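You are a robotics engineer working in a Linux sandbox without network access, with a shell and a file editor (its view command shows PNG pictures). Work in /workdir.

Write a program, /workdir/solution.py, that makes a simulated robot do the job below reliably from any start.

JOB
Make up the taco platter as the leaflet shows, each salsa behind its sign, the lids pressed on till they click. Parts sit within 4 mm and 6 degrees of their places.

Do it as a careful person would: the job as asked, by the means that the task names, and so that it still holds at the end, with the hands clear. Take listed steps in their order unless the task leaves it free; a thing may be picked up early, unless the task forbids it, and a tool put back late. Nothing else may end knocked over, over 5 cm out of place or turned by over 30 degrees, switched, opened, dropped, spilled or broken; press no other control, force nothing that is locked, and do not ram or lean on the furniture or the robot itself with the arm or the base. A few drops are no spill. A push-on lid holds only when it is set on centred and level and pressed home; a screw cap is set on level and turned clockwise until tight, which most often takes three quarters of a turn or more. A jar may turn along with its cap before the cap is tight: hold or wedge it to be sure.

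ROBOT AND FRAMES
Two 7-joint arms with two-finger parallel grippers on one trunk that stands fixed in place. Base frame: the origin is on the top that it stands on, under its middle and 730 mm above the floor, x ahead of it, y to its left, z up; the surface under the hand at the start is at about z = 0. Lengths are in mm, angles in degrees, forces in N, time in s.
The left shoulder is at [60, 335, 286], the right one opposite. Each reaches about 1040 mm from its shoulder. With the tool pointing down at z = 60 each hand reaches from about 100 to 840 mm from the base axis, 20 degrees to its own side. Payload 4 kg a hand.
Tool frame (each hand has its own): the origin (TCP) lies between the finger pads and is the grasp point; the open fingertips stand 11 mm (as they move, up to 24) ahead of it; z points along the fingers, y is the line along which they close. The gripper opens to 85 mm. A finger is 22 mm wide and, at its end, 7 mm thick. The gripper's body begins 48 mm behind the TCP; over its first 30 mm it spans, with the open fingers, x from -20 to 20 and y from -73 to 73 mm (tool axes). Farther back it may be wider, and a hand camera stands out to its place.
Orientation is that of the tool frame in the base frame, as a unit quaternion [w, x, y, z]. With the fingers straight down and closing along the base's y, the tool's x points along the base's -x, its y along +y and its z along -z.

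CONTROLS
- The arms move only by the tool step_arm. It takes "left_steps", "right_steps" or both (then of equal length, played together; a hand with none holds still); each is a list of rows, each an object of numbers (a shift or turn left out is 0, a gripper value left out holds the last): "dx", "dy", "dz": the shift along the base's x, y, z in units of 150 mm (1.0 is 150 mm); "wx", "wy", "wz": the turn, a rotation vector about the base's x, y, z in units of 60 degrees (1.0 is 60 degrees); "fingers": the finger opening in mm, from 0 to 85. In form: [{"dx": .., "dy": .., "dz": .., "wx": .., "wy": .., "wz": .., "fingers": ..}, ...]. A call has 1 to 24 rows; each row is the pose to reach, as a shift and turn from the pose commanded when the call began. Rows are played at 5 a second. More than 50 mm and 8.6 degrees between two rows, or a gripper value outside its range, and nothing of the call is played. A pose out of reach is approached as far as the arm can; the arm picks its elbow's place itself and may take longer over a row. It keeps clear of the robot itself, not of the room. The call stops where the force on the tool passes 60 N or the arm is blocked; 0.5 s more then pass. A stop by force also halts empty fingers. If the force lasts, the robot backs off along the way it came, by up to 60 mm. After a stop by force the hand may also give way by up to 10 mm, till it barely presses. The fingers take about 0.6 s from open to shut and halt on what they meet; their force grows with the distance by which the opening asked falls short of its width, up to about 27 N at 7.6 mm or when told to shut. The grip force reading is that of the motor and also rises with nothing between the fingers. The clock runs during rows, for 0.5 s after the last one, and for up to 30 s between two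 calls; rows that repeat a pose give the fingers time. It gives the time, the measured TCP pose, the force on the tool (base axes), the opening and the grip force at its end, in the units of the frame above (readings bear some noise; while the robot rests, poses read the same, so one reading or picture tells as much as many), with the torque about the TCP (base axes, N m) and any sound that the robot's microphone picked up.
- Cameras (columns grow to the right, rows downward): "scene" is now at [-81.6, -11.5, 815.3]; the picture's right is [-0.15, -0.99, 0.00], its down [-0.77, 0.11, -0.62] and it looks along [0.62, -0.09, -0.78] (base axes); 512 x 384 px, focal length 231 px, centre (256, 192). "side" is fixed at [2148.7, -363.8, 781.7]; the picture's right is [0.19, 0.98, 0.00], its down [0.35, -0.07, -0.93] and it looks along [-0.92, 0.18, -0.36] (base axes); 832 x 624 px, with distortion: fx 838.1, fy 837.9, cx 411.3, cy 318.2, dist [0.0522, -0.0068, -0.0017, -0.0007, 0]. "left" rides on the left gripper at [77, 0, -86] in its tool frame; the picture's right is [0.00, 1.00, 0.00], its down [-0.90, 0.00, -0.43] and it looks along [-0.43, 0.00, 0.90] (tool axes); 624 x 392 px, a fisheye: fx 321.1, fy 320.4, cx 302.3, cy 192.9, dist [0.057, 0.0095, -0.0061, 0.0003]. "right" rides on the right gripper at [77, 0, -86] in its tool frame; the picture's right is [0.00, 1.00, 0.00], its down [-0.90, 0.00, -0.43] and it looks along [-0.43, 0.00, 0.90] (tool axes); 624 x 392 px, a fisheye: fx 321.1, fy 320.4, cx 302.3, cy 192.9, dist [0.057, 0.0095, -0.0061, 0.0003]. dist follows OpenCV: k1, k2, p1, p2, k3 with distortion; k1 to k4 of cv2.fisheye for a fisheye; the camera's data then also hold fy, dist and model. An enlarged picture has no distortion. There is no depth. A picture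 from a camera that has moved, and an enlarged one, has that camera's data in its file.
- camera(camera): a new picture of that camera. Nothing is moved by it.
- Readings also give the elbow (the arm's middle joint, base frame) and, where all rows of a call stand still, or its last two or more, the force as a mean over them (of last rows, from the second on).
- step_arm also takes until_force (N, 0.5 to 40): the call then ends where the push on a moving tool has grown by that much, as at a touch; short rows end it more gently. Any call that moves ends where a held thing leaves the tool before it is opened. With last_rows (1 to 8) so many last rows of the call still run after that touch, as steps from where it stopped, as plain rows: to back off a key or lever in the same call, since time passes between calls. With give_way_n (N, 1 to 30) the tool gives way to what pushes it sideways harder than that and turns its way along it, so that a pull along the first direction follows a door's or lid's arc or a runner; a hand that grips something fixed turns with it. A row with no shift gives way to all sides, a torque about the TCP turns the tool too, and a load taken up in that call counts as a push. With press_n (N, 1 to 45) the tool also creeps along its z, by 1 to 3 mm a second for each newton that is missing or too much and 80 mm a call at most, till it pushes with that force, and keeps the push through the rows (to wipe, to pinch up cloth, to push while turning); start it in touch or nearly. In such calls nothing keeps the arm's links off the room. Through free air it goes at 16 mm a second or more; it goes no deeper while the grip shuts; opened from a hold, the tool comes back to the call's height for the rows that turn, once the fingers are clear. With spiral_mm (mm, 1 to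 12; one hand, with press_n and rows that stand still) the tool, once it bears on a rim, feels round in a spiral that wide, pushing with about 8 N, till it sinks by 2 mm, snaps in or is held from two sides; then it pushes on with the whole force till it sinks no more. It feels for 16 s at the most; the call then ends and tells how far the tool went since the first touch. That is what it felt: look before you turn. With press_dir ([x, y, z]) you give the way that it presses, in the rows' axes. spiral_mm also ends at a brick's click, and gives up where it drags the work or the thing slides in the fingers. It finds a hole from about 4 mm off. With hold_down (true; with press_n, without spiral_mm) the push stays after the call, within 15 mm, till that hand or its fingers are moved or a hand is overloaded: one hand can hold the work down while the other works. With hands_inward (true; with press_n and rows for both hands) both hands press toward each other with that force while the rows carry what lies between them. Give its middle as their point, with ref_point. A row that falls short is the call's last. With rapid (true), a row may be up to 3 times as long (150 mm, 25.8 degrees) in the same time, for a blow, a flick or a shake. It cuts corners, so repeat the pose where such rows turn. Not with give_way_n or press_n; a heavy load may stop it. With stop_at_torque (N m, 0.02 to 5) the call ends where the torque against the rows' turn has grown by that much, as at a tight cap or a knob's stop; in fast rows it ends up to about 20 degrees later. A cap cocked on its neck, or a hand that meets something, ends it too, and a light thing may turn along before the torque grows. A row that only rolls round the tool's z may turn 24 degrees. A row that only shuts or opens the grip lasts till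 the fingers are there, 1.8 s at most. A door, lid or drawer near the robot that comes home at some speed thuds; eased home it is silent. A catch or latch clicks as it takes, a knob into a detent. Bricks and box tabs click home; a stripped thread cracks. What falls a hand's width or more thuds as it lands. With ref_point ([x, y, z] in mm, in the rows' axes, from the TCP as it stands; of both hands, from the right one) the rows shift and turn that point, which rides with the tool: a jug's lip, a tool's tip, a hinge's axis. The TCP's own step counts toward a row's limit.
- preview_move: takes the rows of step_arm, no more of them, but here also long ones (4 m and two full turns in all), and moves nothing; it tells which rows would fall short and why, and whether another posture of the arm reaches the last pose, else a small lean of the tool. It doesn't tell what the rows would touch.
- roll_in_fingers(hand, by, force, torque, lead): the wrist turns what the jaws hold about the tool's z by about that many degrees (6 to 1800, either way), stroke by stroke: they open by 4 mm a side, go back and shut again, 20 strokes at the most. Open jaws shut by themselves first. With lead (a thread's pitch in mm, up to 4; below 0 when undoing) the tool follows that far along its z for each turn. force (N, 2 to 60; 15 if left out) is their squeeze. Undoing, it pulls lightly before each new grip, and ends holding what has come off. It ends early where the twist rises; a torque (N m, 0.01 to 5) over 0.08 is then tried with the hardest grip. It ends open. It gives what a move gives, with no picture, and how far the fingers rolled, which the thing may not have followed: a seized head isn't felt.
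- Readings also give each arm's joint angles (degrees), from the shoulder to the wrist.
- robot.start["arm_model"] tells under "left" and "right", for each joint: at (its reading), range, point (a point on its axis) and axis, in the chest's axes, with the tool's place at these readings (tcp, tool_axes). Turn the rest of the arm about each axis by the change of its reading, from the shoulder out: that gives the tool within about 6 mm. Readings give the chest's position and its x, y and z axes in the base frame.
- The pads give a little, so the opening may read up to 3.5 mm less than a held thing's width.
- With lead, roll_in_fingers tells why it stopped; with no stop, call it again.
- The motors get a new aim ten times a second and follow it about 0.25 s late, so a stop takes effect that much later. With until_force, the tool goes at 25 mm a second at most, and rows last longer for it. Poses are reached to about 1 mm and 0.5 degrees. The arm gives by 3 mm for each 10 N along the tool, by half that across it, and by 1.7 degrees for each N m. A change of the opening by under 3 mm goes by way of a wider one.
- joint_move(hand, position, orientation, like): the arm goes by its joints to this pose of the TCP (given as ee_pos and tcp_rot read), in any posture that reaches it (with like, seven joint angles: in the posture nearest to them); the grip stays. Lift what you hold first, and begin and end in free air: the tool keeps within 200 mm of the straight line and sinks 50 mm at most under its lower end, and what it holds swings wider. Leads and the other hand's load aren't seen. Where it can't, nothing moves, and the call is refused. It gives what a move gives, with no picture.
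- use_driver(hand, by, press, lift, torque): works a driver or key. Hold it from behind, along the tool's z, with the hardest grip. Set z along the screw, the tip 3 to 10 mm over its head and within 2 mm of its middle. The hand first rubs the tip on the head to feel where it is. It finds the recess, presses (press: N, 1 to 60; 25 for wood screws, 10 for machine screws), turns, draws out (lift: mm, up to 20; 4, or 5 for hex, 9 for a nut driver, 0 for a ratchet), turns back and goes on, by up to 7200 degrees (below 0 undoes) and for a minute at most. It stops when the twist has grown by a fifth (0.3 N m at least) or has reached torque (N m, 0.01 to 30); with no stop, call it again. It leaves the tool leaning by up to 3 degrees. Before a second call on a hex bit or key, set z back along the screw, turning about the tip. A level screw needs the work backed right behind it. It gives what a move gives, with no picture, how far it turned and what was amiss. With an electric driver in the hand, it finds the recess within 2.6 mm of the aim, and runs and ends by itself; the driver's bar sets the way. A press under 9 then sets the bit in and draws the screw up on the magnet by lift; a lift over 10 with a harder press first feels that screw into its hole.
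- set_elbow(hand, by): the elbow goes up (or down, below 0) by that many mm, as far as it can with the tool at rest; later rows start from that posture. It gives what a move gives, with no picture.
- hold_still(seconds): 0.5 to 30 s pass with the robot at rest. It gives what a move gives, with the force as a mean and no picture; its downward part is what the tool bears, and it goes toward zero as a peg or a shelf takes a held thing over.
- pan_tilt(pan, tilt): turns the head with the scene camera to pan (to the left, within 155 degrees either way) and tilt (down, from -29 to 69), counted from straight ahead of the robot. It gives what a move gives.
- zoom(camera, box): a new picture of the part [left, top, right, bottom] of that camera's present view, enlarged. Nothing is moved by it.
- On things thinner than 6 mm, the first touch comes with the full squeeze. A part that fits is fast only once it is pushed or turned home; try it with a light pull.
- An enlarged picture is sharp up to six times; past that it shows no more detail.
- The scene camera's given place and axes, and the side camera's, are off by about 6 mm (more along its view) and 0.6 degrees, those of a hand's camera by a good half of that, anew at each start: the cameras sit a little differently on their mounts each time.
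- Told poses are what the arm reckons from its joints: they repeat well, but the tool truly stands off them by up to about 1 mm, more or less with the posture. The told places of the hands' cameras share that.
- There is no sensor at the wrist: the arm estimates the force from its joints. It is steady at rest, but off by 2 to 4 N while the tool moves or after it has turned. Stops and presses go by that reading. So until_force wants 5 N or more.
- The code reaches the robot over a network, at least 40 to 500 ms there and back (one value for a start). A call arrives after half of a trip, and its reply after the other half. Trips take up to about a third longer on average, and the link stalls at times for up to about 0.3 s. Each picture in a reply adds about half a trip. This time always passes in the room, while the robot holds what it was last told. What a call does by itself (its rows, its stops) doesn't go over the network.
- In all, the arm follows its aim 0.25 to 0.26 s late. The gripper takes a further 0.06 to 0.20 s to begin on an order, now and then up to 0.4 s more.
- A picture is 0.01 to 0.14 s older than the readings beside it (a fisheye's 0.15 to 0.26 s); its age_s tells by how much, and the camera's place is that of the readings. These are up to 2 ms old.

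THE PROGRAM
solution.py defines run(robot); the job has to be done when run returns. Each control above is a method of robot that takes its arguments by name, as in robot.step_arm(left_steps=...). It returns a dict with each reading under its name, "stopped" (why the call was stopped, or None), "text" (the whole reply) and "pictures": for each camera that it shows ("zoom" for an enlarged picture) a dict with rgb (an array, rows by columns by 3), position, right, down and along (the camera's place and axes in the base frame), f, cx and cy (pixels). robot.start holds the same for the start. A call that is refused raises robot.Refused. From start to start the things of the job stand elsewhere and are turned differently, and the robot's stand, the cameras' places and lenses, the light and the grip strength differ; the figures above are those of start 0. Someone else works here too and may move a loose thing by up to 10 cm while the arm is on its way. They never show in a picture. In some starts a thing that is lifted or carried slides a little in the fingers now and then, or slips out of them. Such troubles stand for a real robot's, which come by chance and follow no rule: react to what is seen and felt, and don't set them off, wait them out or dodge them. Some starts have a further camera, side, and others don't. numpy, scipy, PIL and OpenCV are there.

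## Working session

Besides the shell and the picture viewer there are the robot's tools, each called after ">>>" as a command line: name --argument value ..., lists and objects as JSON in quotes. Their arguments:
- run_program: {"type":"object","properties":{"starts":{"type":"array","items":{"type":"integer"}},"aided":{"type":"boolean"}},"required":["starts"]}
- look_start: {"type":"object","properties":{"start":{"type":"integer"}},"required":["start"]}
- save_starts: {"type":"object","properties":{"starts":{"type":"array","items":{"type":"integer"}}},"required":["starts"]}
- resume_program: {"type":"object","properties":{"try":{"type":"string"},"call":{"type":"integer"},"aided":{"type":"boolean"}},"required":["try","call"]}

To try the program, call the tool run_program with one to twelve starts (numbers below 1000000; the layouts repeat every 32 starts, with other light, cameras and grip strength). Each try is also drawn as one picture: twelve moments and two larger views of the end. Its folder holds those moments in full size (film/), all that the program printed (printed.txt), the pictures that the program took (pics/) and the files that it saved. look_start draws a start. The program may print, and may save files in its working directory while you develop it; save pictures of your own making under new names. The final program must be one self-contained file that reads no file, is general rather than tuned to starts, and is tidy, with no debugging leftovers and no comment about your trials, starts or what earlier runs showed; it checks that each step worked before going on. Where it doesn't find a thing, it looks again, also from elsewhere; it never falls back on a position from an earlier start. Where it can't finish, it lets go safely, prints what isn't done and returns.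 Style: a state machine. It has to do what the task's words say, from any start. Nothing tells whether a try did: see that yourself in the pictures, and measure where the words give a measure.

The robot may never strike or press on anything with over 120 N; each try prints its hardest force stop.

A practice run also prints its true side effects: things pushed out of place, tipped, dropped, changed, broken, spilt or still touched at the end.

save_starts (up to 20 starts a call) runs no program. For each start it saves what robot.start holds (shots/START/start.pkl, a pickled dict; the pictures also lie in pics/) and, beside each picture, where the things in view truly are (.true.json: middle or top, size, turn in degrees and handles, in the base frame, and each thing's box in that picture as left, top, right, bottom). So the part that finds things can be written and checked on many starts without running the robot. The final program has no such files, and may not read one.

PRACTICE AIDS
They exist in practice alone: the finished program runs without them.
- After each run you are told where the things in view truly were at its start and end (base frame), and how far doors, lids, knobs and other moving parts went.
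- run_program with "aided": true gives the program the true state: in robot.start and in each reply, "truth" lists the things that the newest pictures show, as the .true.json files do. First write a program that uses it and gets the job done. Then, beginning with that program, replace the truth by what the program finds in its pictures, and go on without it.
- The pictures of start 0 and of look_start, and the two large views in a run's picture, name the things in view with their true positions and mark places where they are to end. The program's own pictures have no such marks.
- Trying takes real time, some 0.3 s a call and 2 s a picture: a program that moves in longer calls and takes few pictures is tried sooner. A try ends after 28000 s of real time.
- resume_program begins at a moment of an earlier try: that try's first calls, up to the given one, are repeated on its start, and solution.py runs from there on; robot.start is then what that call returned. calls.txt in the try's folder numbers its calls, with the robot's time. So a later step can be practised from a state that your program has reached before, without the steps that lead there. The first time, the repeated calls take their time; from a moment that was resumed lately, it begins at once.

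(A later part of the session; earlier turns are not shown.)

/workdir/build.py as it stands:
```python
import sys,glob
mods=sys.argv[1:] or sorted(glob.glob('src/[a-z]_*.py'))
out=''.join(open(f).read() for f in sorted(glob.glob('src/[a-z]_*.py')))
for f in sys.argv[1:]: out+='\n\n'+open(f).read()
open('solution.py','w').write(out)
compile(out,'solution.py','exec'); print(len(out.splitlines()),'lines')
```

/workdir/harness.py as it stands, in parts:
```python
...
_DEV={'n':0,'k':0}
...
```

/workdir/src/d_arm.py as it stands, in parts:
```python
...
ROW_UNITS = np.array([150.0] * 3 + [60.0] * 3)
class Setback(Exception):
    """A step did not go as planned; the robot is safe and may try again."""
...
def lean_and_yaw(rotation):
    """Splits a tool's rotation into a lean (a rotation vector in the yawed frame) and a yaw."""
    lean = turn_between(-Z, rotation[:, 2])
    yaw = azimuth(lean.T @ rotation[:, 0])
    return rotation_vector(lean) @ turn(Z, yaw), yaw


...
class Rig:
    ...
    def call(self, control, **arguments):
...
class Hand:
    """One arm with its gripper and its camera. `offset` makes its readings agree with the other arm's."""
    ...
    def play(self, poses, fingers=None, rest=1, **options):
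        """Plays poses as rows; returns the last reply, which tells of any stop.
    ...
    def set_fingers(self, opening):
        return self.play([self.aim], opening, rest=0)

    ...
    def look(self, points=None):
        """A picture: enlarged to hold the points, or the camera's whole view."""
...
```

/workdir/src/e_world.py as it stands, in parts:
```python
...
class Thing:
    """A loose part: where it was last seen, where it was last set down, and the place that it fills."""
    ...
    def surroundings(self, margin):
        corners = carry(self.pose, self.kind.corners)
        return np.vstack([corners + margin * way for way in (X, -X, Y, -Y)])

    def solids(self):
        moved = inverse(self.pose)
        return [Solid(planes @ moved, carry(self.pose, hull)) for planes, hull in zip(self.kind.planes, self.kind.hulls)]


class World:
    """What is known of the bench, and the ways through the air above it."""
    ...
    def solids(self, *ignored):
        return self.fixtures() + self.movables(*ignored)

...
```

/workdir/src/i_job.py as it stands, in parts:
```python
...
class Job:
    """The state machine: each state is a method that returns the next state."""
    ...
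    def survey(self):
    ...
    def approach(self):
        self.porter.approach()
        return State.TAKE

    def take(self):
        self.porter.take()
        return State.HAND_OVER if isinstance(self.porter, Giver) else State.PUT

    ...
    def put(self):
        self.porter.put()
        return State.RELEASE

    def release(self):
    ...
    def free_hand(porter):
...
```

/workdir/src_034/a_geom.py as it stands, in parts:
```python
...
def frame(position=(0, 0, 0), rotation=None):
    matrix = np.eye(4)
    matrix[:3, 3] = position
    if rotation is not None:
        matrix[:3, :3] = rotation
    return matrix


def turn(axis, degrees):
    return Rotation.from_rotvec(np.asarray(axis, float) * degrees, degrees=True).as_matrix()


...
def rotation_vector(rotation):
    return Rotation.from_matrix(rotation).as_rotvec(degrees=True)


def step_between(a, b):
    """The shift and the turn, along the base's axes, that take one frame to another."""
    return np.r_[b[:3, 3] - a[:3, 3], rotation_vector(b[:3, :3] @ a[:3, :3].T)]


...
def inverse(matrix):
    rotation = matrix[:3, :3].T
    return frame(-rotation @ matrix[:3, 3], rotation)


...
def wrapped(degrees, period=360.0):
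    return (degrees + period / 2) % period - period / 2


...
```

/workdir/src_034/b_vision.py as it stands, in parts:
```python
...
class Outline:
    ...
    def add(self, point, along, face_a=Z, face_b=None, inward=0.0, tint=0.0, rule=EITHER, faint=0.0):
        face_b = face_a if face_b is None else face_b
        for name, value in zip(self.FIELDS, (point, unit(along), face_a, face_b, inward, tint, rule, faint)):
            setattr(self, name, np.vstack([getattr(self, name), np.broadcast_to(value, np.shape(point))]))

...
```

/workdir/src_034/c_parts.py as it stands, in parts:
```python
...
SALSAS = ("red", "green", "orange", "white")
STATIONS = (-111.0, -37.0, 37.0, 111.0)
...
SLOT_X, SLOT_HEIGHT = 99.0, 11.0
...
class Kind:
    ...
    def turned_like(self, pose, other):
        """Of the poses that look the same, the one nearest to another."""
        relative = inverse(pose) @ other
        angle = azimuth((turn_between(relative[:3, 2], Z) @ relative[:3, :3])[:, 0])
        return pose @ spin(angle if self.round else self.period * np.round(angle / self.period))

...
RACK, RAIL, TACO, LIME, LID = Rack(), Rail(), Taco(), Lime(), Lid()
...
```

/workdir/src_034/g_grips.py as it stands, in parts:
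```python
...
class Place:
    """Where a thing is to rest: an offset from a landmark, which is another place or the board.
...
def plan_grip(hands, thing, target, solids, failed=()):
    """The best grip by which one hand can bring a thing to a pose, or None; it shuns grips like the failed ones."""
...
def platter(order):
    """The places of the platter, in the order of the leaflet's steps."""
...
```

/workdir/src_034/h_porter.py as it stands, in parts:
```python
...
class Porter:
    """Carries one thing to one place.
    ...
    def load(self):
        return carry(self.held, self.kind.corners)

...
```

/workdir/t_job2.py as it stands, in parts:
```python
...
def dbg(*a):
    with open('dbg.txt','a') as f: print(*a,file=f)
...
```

```bash
cd /workdir && cat > v1.py <<'EOF'
from lk import *
for run in sys.argv[1:]:
    T={}
    for f in sorted(glob.glob(run+'/pics/*.look'),key=lambda f:int(f.split('/')[-1][:-5]))[-4:]:
        for t in pickle.load(open(f,'rb'))['truth'] or []:
            T[t['name'],round(t['centre'][0]/30),round(t['centre'][1]/30)]=t
    T=list(T.values()); b=[t for t in T if 'board' in t['name']][0]
    w=World(frame(b['centre'],turn(Z,wrapped(b['yaw']-90,180)))); out={}
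    P=platter(SALSAS)
    for p in P:
        p.thing=Thing(p.kind,p.pose(w))
        if p.kind is LID: continue
        c=[t for t in T if p.kind.name in t['name'] and (p.kind.colour or '') in t['name'] and ('rack' in t['name'])==(p.kind is RACK)]
        t=min(c,key=lambda t:np.linalg.norm(np.array(t['centre'])-p.thing.middle))
        out.setdefault(p.kind.name,[]).append('%.1f/%d'%(np.linalg.norm(np.array(t['centre'])-p.thing.middle),t['tilt']))
    print(run[5:],' | '.join(k+' '+' '.join(v) for k,v in out.items()))
EOF
python v1.py runs/037_*
cat > st3.py <<'EOF'
from lk import *
import re
num=lambda t:np.array([float(v) for v in re.findall(r'-?\d+\.?\d*',t)])
rows=[]
for d in sorted(glob.glob('runs/03[2567]*/dbg.txt')):
    L=open(d).read().splitlines(); run=d[:-8]
    for i,l in enumerate(L):
        if l.startswith('  grip'): g=l.split()
        if l.startswith('  seated'): s=l
        if l.startswith('RELEASE') and i+1<len(L) and ' sign [' in L[i+1] and g[-1]=='sign':
            m=L[i+1]; n=int(m.split()[1]); tilt=num(m.split('[')[1].split(']')[0])[4]
            k,pose,seat,ids,board,things=pickle.load(open(glob.glob(run+'/in%04d_m*.pkl'%n)[0],'rb'))
            tool=pickle.load(open(run+'/pics/%03d.look'%n,'rb'))['tool']
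            world_tilt=tilt*np.sign(seat[0,0]); cam=np.sign(tool[0,0]); lean=np.degrees(np.arcsin(tool[0,2]))
            v=num(s); rows.append((world_tilt,cam,lean,v[0],v[2],v[3],v[5],g[1]=='left',float(g[-3]),seat[1,3]-board[1,3]))
R=np.array(rows); print(len(R),'tip +x',(R[:,0]>4).sum(),'tip -x',(R[:,0]<-4).sum())
for name,col,edges in (('cam',1,(-2,0,2)),('lean',2,(-50,-8,3,13,24,50)),('dx',3,(-3,-0.35,0.05,0.35,3)),('dz',4,(-3,-0.85,-0.55,3)),('fx',5,(-9,-1,0,1,9)),('fz',6,(-9,0.5,1.5,2.5,9)),('gap',8,(0,4,7,10)),('y',9,(-200,-74,0,74,200))):
    print(name,' '.join('[%g..%g] n%d +%d -%d'%(a,b,len(r),(r[:,0]>4).sum(),(r[:,0]<-4).sum()) for a,b in zip(edges,edges[1:]) for r in [R[(R[:,col]>a)&(R[:,col]<=b)]]))
print(np.sort(R[:,0]).round(1))
EOF
python st3.py
```

```text
037_start113 rack 1.2/0 | rail 1.0/0 | taco 1.2/0 0.5/0 1.9/0 | lime 1.0/0 1.4/0 | cup 3.0/0 2.2/0 2.0/0 1.0/0 | sign 1.0/0 0.0/0 0.0/0 0.0/0
037_start116 rack 1.2/0 | rail 0.0/0 | taco 1.2/0 0.5/0 0.7/0 | lime 0.0/0 1.0/0 | cup 1.4/0 1.0/0 1.0/0 1.4/0 | sign 1.4/0 1.4/0 1.0/0 0.0/0
037_start120 rack 0.7/0 | rail 1.0/0 | taco 2.5/0 1.1/0 0.7/0 | lime 0.0/0 0.0/0 | cup 2.2/0 2.2/0 0.0/0 2.2/0 | sign 0.0/0 1.0/0 1.0/0 1.0/0
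037_start123 rack 0.7/0 | rail 1.0/0 | taco 0.7/0 1.1/0 1.2/0 | lime 0.0/0 1.0/0 | cup 2.0/0 1.0/0 1.4/0 1.0/0 | sign 1.0/0 1.0/0 1.0/0 1.0/0
037_start72 rack 0.7/0 | rail 1.0/0 | taco 1.2/0 0.5/0 1.6/0 | lime 1.0/0 2.2/0 | cup 1.4/0 1.4/0 1.0/0 1.0/0 | sign 1.0/0 0.0/0 1.0/0 1.0/0
037_start73 rack 1.2/0 | rail 1.0/0 | taco 0.7/0 0.5/0 0.7/0 | lime 0.0/0 0.0/0 | cup 1.4/0 2.0/0 2.2/0 2.0/0 | sign 1.0/0 1.0/0 1.0/0 1.0/0
96 tip +x 7 tip -x 20
cam [-2..0] n13 +7 -0 [0..2] n83 +0 -20
lean [-50..-8] n0 +0 -0 [-8..3] n6 +0 -2 [3..13] n29 +3 -5 [13..24] n37 +2 -8 [24..50] n24 +2 -5
dx [-3..-0.35] n8 +0 -0 [-0.35..0.05] n32 +0 -9 [0.05..0.35] n32 +2 -6 [0.35..3] n24 +5 -5
dz [-3..-0.85] n16 +1 -4 [-0.85..-0.55] n24 +1 -5 [-0.55..3] n56 +5 -11
fx [-9..-1] n21 +2 -5 [-1..0] n43 +2 -11 [0..1] n19 +2 -1 [1..9] n13 +1 -3
fz [-9..0.5] n29 +2 -4 [0.5..1.5] n40 +2 -10 [1.5..2.5] n20 +2 -5 [2.5..9] n7 +1 -1
gap [0..4] n0 +0 -0 [4..7] n76 +6 -16 [7..10] n20 +1 -4
y [-200..-74] n21 +0 -4 [-74..0] n29 +7 -4 [0..74] n22 +0 -5 [74..200] n24 +0 -7
[-7.8 -7.7 -7.7 -7.7 -7.7 -7.5 -7.5 -7.3 -7.3 -7.3 -7.2 -7.1 -7.1 -7.1 -7.1 -7.  -7.  -6.9 -6.8 -6.7 -4.  -1.4 -1.3 -1.2 -0.6 -0.   0.   0.1  0.2  0.3  0.3  0.3  0.4  0.5  0.5  0.5  0.5  0.5  0.5
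  0.5  0.6  0.6  0.6  0.6  0.6  0.6  0.6  0.6  0.6  0.6  0.6  0.7  0.7  0.7  0.7  0.8  0.8  0.8  0.8  0.8  0.9  0.9  0.9  0.9  0.9  0.9  1.   1.   1.   1.   1.   1.   1.1  1.1  1.1  1.1  1.1  1.1
  1.1  1.1  1.1  1.2  1.2  1.3  1.4  2.   2.   3.4  3.7  4.5  6.9  7.3  7.7  8.1  8.2  8.3]
```

```bash
cd /workdir && cat > t_rel.py <<'EOF'
def run(robot):
    _DEV['robot']=robot
    job=Job(robot); job.survey(); w=job.world
    signs=[t for t in w.things if t.kind.name=='sign'][:3]; at={}
    left=job.hands[0]
    VS={'A':(0,0),'B':(0,1.5),'C':(-0.7,0),'D':(-0.7,1.5)}
    Porter.tool_for=lambda self,seat,across=0.0: seat@frame((across+VS[V][0])*X,turn(Y,VS[V][1]))@inverse(self.held)
    out=[]
    for n in range(24):
        if not signs: break
        t=signs[n%len(signs)]; V='ABCD'[(n+n//12)%4]
        y=[y for y in STATIONS if y not in at.values()][-1]
        place=Place('slot',t.kind,frame((SLOT_X,y,0)),SLOT_HEIGHT)
        g=plan_grip([left],t,place.pose(w),w.solids(t)) or plan_grip(job.hands,t,place.pose(w),w.solids(t))
        if g is None: continue
        p=Porter(job.scout,t,place,g,[])
        tr=lambda:([x for x in _DEV['truth'] if t.kind.colour in x['name'] and 'sign' in x['name']] or [{'tilt':-1,'centre':[0,0,0]}])[0]
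        try:
            p.approach(); p.take(); p.put(); p.hand.look(t.surroundings(30)); a=tr(); p.release(); b=tr(); at[t]=y
            m=rotation_vector((inverse(p.seat)@p.skew@t.kind.turned_like(t.pose,p.seat))[:3,:3])[1]
            out.append('%s%d>%d'%(V,a['tilt'],b['tilt']*(1 if m>0 else -1)))
            with open('rel.txt','a') as f: print(V,a['tilt'],b['tilt'],round(m,1),round(-lean_and_yaw(p.grip.hold[:3,:3])[0][1]),p.grip.put_spin,a['centre'][0],b['centre'][0],a,file=f)
        except Setback as e:
            out.append('(%s)'%str(e)[:30]); job.free_hand(p); signs.remove(t)
    print(' '.join(out))
EOF
python build.py harness.py t_rel.py
```

```text
2445 lines
```

>>> run_program --starts '[66,69,84,86,89,75]' --aided true

```text
start 66: the program ran to its end; ended at 830 s after 599 calls; force stops 0; side effects: none; picture: runs/038_start66/film.png
truly, at the start (base frame, mm): serving board middle [565.0, -25.0, 28.0], turned 90.0 degrees; steel taco rack middle [317.0, -394.0, 27.0], turned 101.0 degrees; black salsa rail middle [380.0, -25.0, 19.0], turned 90.0 degrees; beef taco middle [604.0, -471.0, 38.0], turned -111.0 degrees; beef taco middle [605.0, -345.0, 38.0], turned 90.0 degrees; beef taco middle [605.0, -265.0, 38.0], turned 90.0 degrees; lime half middle [496.0, -480.0, 24.0], turned -159.0 degrees; lime half middle [468.0, -295.0, 24.0], turned -163.0 degrees; red salsa cup middle [555.0, 210.0, 33.0], turned 90.0 degrees; red salsa sign middle [550.0, 390.0, 34.0], turned 90.0 degrees; green salsa cup middle [603.0, 480.0, 21.0], turned -144.0 degrees; green salsa sign middle [400.0, 390.0, 34.0], turned 90.0 degrees; orange salsa cup middle [555.0, 298.0, 33.0], turned 90.0 degrees; orange salsa sign middle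 [625.0, 390.0, 34.0], turned 90.0 degrees; white salsa cup middle [348.0, 475.0, 21.0], turned 85.0 degrees; white salsa sign middle [475.0, 390.0, 34.0], turned 90.0 degrees
truly, at the end (base frame, mm): serving board middle [565.0, -25.0, 28.0], turned 90.0 degrees; steel taco rack middle [316.0, -394.0, 27.0], turned 100.0 degrees; black salsa rail middle [380.0, -25.0, 19.0], turned 90.0 degrees; beef taco middle [604.0, -471.0, 38.0], turned -111.0 degrees; beef taco middle [605.0, -345.0, 38.0], turned 90.0 degrees; beef taco middle [605.0, -265.0, 38.0], turned 90.0 degrees; lime half middle [496.0, -480.0, 24.0], turned -159.0 degrees; lime half middle [468.0, -295.0, 24.0], turned -163.0 degrees; red salsa cup middle [555.0, 210.0, 33.0], turned 90.0 degrees; red salsa sign middle [665.0, 12.0, 50.0], turned 90.0 degrees; green salsa cup middle [603.0, 480.0, 21.0], turned -144.0 degrees; green salsa sign middle [666.0, -61.0, 50.0], turned 90.0 degrees; orange salsa cup middle [555.0, 298.0, 33.0], turned 90.0 degrees; orange salsa sign middle [665.0, -136.0, 50.0], turned 90.0 degrees; white salsa cup middle [348.0, 475.0, 21.0], turned 85.0 degrees; white salsa sign middle [475.0, 390.0, 34.0], turned 90.0 degrees
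A3>-7 B1>0 C0>0 D1>0 A1>0 B1>0 C0>0 D1>0 A1>0 B1>0 C0>0 D1>0 B2>0 C0>-5 D1>5 A0>0 B1>0 C0>3 D1>0 A0>0 B1>2 C1>2 D1>4 A0>0

start 69: the program ran to its end; ended at 973 s after 561 calls; force stops 0; side effects: none; picture: runs/038_start69/film.png
truly, at the start (base frame, mm): serving board middle [573.0, -16.0, 28.0], turned 90.0 degrees; steel taco rack middle [295.0, -305.0, 25.0], turned -170.0 degrees; black salsa rail middle [388.0, -17.0, 19.0], turned 90.0 degrees; beef taco middle [615.0, -416.0, 38.0], turned 90.0 degrees; beef taco middle [615.0, -336.0, 38.0], turned 90.0 degrees; beef taco middle [614.0, -256.0, 38.0], turned 90.0 degrees; lime half middle [505.0, -505.0, 12.0], turned -62.0 degrees; lime half middle [589.0, -496.0, 12.0], turned -56.0 degrees; red salsa cup middle [561.0, 219.0, 33.0], turned 90.0 degrees; red salsa sign middle [556.0, 399.0, 34.0], turned 90.0 degrees; green salsa cup middle [646.0, 219.0, 33.0], turned 90.0 degrees; green salsa sign middle [406.0, 398.0, 34.0], turned 90.0 degrees; orange salsa cup middle [567.0, 327.0, 33.0], turned 171.0 degrees; orange salsa sign middle [631.0, 399.0, 34.0], turned 90.0 degrees; white salsa cup middle [454.0, 476.0, 21.0], turned -113.0 degrees; white salsa sign middle [481.0, 398.0, 34.0], turned 90.0 degrees
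truly, at the end (base frame, mm): serving board middle [573.0, -16.0, 28.0], turned 90.0 degrees; steel taco rack middle [295.0, -305.0, 25.0], turned -170.0 degrees; black salsa rail middle [388.0, -17.0, 19.0], turned 90.0 degrees; beef taco middle [615.0, -416.0, 38.0], turned 90.0 degrees; beef taco middle [615.0, -336.0, 38.0], turned 90.0 degrees; beef taco middle [614.0, -256.0, 38.0], turned 90.0 degrees; lime half middle [505.0, -505.0, 12.0], turned -62.0 degrees; lime half middle [589.0, -496.0, 12.0], turned -56.0 degrees; red salsa cup middle [562.0, 219.0, 33.0], turned 90.0 degrees; red salsa sign middle [673.0, 21.0, 50.0], turned 90.0 degrees; green salsa cup middle [647.0, 219.0, 33.0], turned 90.0 degrees; green salsa sign middle [672.0, -53.0, 50.0], turned 90.0 degrees; orange salsa cup middle [567.0, 325.0, 33.0], turned 171.0 degrees; orange salsa sign middle [673.0, -127.0, 50.0], turned 90.0 degrees; white salsa cup middle [454.0, 476.0, 21.0], turned -113.0 degrees; white salsa sign middle [481.0, 398.0, 34.0], turned 90.0 degrees
A3>-9 B1>0 C1>-2 D2>9 A1>0 B1>0 C0>4 D1>3 A0>0 B1>0 C0>0 D1>9 B2>0 C0>0 D1>-4 A0>0 B1>0 C0>4 D1>2 A0>0 B1>-9 C1>2 D1>0 A1>0

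start 84: the program ran to its end; ended at 794 s after 560 calls; force stops 0; side effects: none; picture: runs/038_start84/film.png
truly, at the start (base frame, mm): serving board middle [626.0, 75.0, 28.0], turned 90.0 degrees; steel taco rack middle [442.0, -251.0, 28.0], turned 90.0 degrees; black salsa rail middle [441.0, 74.0, 19.0], turned 90.0 degrees; beef taco middle [667.0, -325.0, 38.0], turned 90.0 degrees; beef taco middle [612.0, -245.0, 38.0], turned -89.0 degrees; beef taco middle [667.0, -165.0, 38.0], turned 90.0 degrees; lime half middle [593.0, -406.0, 12.0], turned 155.0 degrees; lime half middle [355.0, -271.0, 12.0], turned 52.0 degrees; red salsa cup middle [560.0, 577.0, 21.0], turned -10.0 degrees; red salsa sign middle [610.0, 490.0, 34.0], turned 90.0 degrees; green salsa cup middle [620.0, 395.0, 33.0], turned 73.0 degrees; green salsa sign middle [460.0, 489.0, 34.0], turned 90.0 degrees; orange salsa cup middle [351.0, 415.0, 21.0], turned -116.0 degrees; orange salsa sign middle [685.0, 490.0, 34.0], turned 90.0 degrees; white salsa cup middle [735.0, 557.0, 27.0], turned 115.0 degrees; white salsa sign middle [535.0, 489.0, 34.0], turned 90.0 degrees
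truly, at the end (base frame, mm): serving board middle [626.0, 75.0, 28.0], turned 90.0 degrees; steel taco rack middle [442.0, -251.0, 28.0], turned 90.0 degrees; black salsa rail middle [441.0, 74.0, 19.0], turned 90.0 degrees; beef taco middle [667.0, -325.0, 38.0], turned 90.0 degrees; beef taco middle [612.0, -245.0, 38.0], turned -89.0 degrees; beef taco middle [667.0, -165.0, 38.0], turned 90.0 degrees; lime half middle [593.0, -406.0, 12.0], turned 155.0 degrees; lime half middle [355.0, -271.0, 12.0], turned 52.0 degrees; red salsa cup middle [560.0, 577.0, 21.0], turned -10.0 degrees; red salsa sign middle [727.0, 112.0, 50.0], turned 90.0 degrees; green salsa cup middle [620.0, 395.0, 33.0], turned 73.0 degrees; green salsa sign middle [727.0, 38.0, 50.0], turned 90.0 degrees; orange salsa cup middle [351.0, 415.0, 21.0], turned -116.0 degrees; orange salsa sign middle [726.0, -36.0, 50.0], turned 90.0 degrees; white salsa cup middle [735.0, 557.0, 27.0], turned 115.0 degrees; white salsa sign middle [535.0, 489.0, 34.0], turned 90.0 degrees
Second look: the white cup is not seen where it was.
A1>-9 B1>0 C1>9 D1>2 A0>0 B1>1 C0>0 D1>3 A1>-9 B1>0 C0>0 D1>6 B1>0 C1>9 D2>9 A0>2 B2>2 C0>0 D1>4 A0>0 B1>-9 C0>7 D1>5 A0>0

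start 86: the program ran to its end; ended at 746 s after 565 calls; force stops 0; side effects: none; picture: runs/038_start86/film.png
truly, at the start (base frame, mm): serving board middle [615.0, 25.0, 28.0], turned 90.0 degrees; steel taco rack middle [343.0, -348.0, 26.0], turned 31.0 degrees; black salsa rail middle [430.0, 25.0, 19.0], turned 90.0 degrees; beef taco middle [655.0, -375.0, 38.0], turned 90.0 degrees; beef taco middle [655.0, -295.0, 38.0], turned 90.0 degrees; beef taco middle [655.0, -215.0, 38.0], turned 90.0 degrees; lime half middle [693.0, -461.0, 12.0], turned -161.0 degrees; lime half middle [522.0, -455.0, 12.0], turned 78.0 degrees; red salsa cup middle [605.0, 260.0, 33.0], turned 90.0 degrees; red salsa sign middle [600.0, 440.0, 34.0], turned 90.0 degrees; green salsa cup middle [690.0, 260.0, 33.0], turned 90.0 degrees; green salsa sign middle [450.0, 440.0, 34.0], turned 90.0 degrees; orange salsa cup middle [349.0, 319.0, 21.0], turned 167.0 degrees; orange salsa sign middle [675.0, 440.0, 34.0], turned 90.0 degrees; white salsa cup middle [524.0, 537.0, 21.0], turned -33.0 degrees; white salsa sign middle [525.0, 440.0, 34.0], turned 90.0 degrees
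truly, at the end (base frame, mm): serving board middle [615.0, 25.0, 28.0], turned 90.0 degrees; steel taco rack middle [343.0, -348.0, 26.0], turned 31.0 degrees; black salsa rail middle [430.0, 25.0, 19.0], turned 90.0 degrees; beef taco middle [655.0, -375.0, 38.0], turned 90.0 degrees; beef taco middle [655.0, -295.0, 38.0], turned 90.0 degrees; beef taco middle [655.0, -215.0, 38.0], turned 90.0 degrees; lime half middle [693.0, -461.0, 12.0], turned -161.0 degrees; lime half middle [522.0, -455.0, 12.0], turned 78.0 degrees; red salsa cup middle [605.0, 260.0, 33.0], turned 90.0 degrees; red salsa sign middle [715.0, 62.0, 50.0], turned 90.0 degrees; green salsa cup middle [690.0, 260.0, 33.0], turned 90.0 degrees; green salsa sign middle [717.0, -12.0, 50.0], turned 90.0 degrees; orange salsa cup middle [349.0, 319.0, 21.0], turned 167.0 degrees; orange salsa sign middle [715.0, -86.0, 50.0], turned 90.0 degrees; white salsa cup middle [524.0, 537.0, 21.0], turned -33.0 degrees; white salsa sign middle [525.0, 440.0, 34.0], turned 90.0 degrees
A1>0 B1>2 C0>0 D1>0 A0>0 B1>-1 C0>0 D1>2 A0>0 B1>0 C0>0 D1>4 B1>0 C0>3 D2>0 A1>0 B1>0 C1>-1 D1>9 A0>0 B1>0 C0>2 D1>9 A1>0

start 89: the program ran to its end; ended at 877 s after 563 calls; force stops 0; side effects: none; picture: runs/038_start89/film.png
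truly, at the start (base frame, mm): serving board middle [565.0, -25.0, 28.0], turned 90.0 degrees; steel taco rack middle [313.0, -380.0, 27.0], turned -115.0 degrees; black salsa rail middle [380.0, -25.0, 19.0], turned 90.0 degrees; beef taco middle [588.0, -524.0, 26.0], turned 79.0 degrees; beef taco middle [605.0, -345.0, 38.0], turned 90.0 degrees; beef taco middle [605.0, -265.0, 38.0], turned 90.0 degrees; lime half middle [496.0, -435.0, 24.0], turned 163.0 degrees; lime half middle [467.0, -339.0, 24.0], turned 27.0 degrees; red salsa cup middle [542.0, 262.0, 33.0], turned -71.0 degrees; red salsa sign middle [550.0, 390.0, 34.0], turned 90.0 degrees; green salsa cup middle [642.0, 476.0, 21.0], turned -49.0 degrees; green salsa sign middle [400.0, 390.0, 34.0], turned 90.0 degrees; orange salsa cup middle [663.0, 259.0, 33.0], turned -151.0 degrees; orange salsa sign middle [625.0, 390.0, 34.0], turned 90.0 degrees; white salsa cup middle [536.0, 470.0, 21.0], turned -80.0 degrees; white salsa sign middle [475.0, 390.0, 34.0], turned 90.0 degrees
truly, at the end (base frame, mm): serving board middle [565.0, -25.0, 28.0], turned 90.0 degrees; steel taco rack middle [313.0, -380.0, 27.0], turned -115.0 degrees; black salsa rail middle [380.0, -25.0, 19.0], turned 90.0 degrees; beef taco middle [588.0, -524.0, 26.0], turned 79.0 degrees; beef taco middle [605.0, -345.0, 38.0], turned 90.0 degrees; beef taco middle [605.0, -265.0, 38.0], turned 90.0 degrees; lime half middle [496.0, -435.0, 24.0], turned 163.0 degrees; lime half middle [467.0, -339.0, 24.0], turned 27.0 degrees; red salsa cup middle [542.0, 262.0, 33.0], turned -71.0 degrees; red salsa sign middle [665.0, 12.0, 50.0], turned 90.0 degrees; green salsa cup middle [642.0, 476.0, 21.0], turned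 -49.0 degrees; green salsa sign middle [664.0, -62.0, 50.0], turned 90.0 degrees; orange salsa cup middle [663.0, 259.0, 33.0], turned -151.0 degrees; orange salsa sign middle [665.0, -136.0, 50.0], turned 90.0 degrees; white salsa cup middle [536.0, 470.0, 21.0], turned -80.0 degrees; white salsa sign middle [475.0, 390.0, 34.0], turned 90.0 degrees
A0>0 B1>0 C1>0 D1>0 A1>0 B1>0 C0>0 D1>0 A1>0 B1>0 C0>0 D1>9 B1>-9 C1>-5 D2>0 A0>0 B1>-9 C1>3 D1>0 A1>-7 B1>0 C1>0 D1>2 A1>0

start 75: the program ran to its end; ended at 730 s after 564 calls; force stops 0; side effects: none; picture: runs/038_start75/film.png
truly, at the start (base frame, mm): serving board middle [565.0, -25.0, 28.0], turned 90.0 degrees; steel taco rack middle [287.0, -375.0, 25.0], turned 142.0 degrees; black salsa rail middle [380.0, -25.0, 19.0], turned 90.0 degrees; beef taco middle [605.0, -425.0, 38.0], turned 90.0 degrees; beef taco middle [605.0, -345.0, 38.0], turned 90.0 degrees; beef taco middle [605.0, -265.0, 38.0], turned 90.0 degrees; lime half middle [526.0, -501.0, 15.0], turned 170.0 degrees; lime half middle [488.0, -298.0, 24.0], turned -78.0 degrees; red salsa cup middle [555.0, 210.0, 33.0], turned 90.0 degrees; red salsa sign middle [550.0, 390.0, 34.0], turned 90.0 degrees; green salsa cup middle [640.0, 210.0, 33.0], turned 90.0 degrees; green salsa sign middle [400.0, 390.0, 34.0], turned 90.0 degrees; orange salsa cup middle [635.0, 298.0, 33.0], turned 92.0 degrees; orange salsa sign middle [625.0, 390.0, 34.0], turned 90.0 degrees; white salsa cup middle [681.0, 459.0, 21.0], turned 163.0 degrees; white salsa sign middle [475.0, 390.0, 34.0], turned 90.0 degrees
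truly, at the end (base frame, mm): serving board middle [565.0, -25.0, 28.0], turned 90.0 degrees; steel taco rack middle [287.0, -375.0, 25.0], turned 142.0 degrees; black salsa rail middle [380.0, -25.0, 19.0], turned 90.0 degrees; beef taco middle [605.0, -425.0, 38.0], turned 90.0 degrees; beef taco middle [605.0, -345.0, 38.0], turned 90.0 degrees; beef taco middle [605.0, -265.0, 38.0], turned 90.0 degrees; lime half middle [526.0, -501.0, 15.0], turned 170.0 degrees; lime half middle [488.0, -298.0, 24.0], turned -78.0 degrees; red salsa cup middle [555.0, 210.0, 33.0], turned 90.0 degrees; red salsa sign middle [663.0, 12.0, 50.0], turned 90.0 degrees; green salsa cup middle [640.0, 210.0, 33.0], turned 90.0 degrees; green salsa sign middle [665.0, -62.0, 50.0], turned 90.0 degrees; orange salsa cup middle [635.0, 298.0, 33.0], turned 92.0 degrees; orange salsa sign middle [665.0, -136.0, 50.0], turned 90.0 degrees; white salsa cup middle [681.0, 459.0, 21.0], turned 163.0 degrees; white salsa sign middle [475.0, 390.0, 34.0], turned 90.0 degrees
A3>-9 B1>0 C0>3 D1>0 A1>0 B1>-9 C0>4 D1>0 A1>4 B1>2 C0>9 D2>5 B1>-9 C0>9 D1>7 A1>-1 B1>0 C0>0 D1>3 A0>0 B1>0 C1>-3 D1>3 A0>0
```

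```bash
cd /workdir && cat > t_drop.py <<'EOF'
# ---- dev only: the harness lets go of the load in mid-carry to exercise the recovery
def _inject():
    rng=np.random.default_rng(); done=set(); take,put,run_=Porter.take,Porter.put,Hand.run; armed={}
    def take2(self):
        armed.clear()
        if self.place.name not in done and not isinstance(self,Giver) and rng.random()<DROP_P.get(self.kind.name,0):
            done.add(self.place.name); armed.update(porter=self,phase='rise' if rng.random()<0.2 else 'wait')
        take(self)
    def put2(self):
        if armed.get('phase')=='wait': armed['phase']='travel'
        try: put(self)
        finally: armed.clear()
    def run2(self,poses,fingers=None):
        p=armed.get('porter')
        if p and p.hand is self and p.holding and armed['phase']!='wait':
            k=len(poses)-1 if armed['phase']=='rise' else int(rng.integers(0,len(poses)))
            armed.clear(); poses=list(poses[:k+3]); lead=poses[:max(0,k-18)]; poses=poses[len(lead):]; k-=len(lead)
            if lead: self.play(lead,rest=0)
            w=p.kind.width
            rows=[dict(zip(("dx","dy","dz","wx","wy","wz"),map(float,step_between(self.aim,q)/ROW_UNITS)),fingers=float(w+5 if i>=k else w-p.kind.squeeze)) for i,q in enumerate(poses+poses[-1:])]
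            self.rig.call('step_arm',**{self.side+'_steps':rows}); self.aim=self.tool; self.set_fingers(w-p.kind.squeeze)
            dbg('  DROP',p.kind.title,self.tool[:3,3].round())
            raise Setback('TEST DROP')
        run_(self,poses,fingers)
    Porter.take,Porter.put,Hand.run=take2,put2,run2
DROP_P=dict(rack=0.4,rail=0.4,taco=0.3,lime=0.4,cup=0.3,lid=0.3,sign=0.3)
_inject()
EOF
python build.py harness.py t_drop.py t_job.py
```

```text
2524 lines
```

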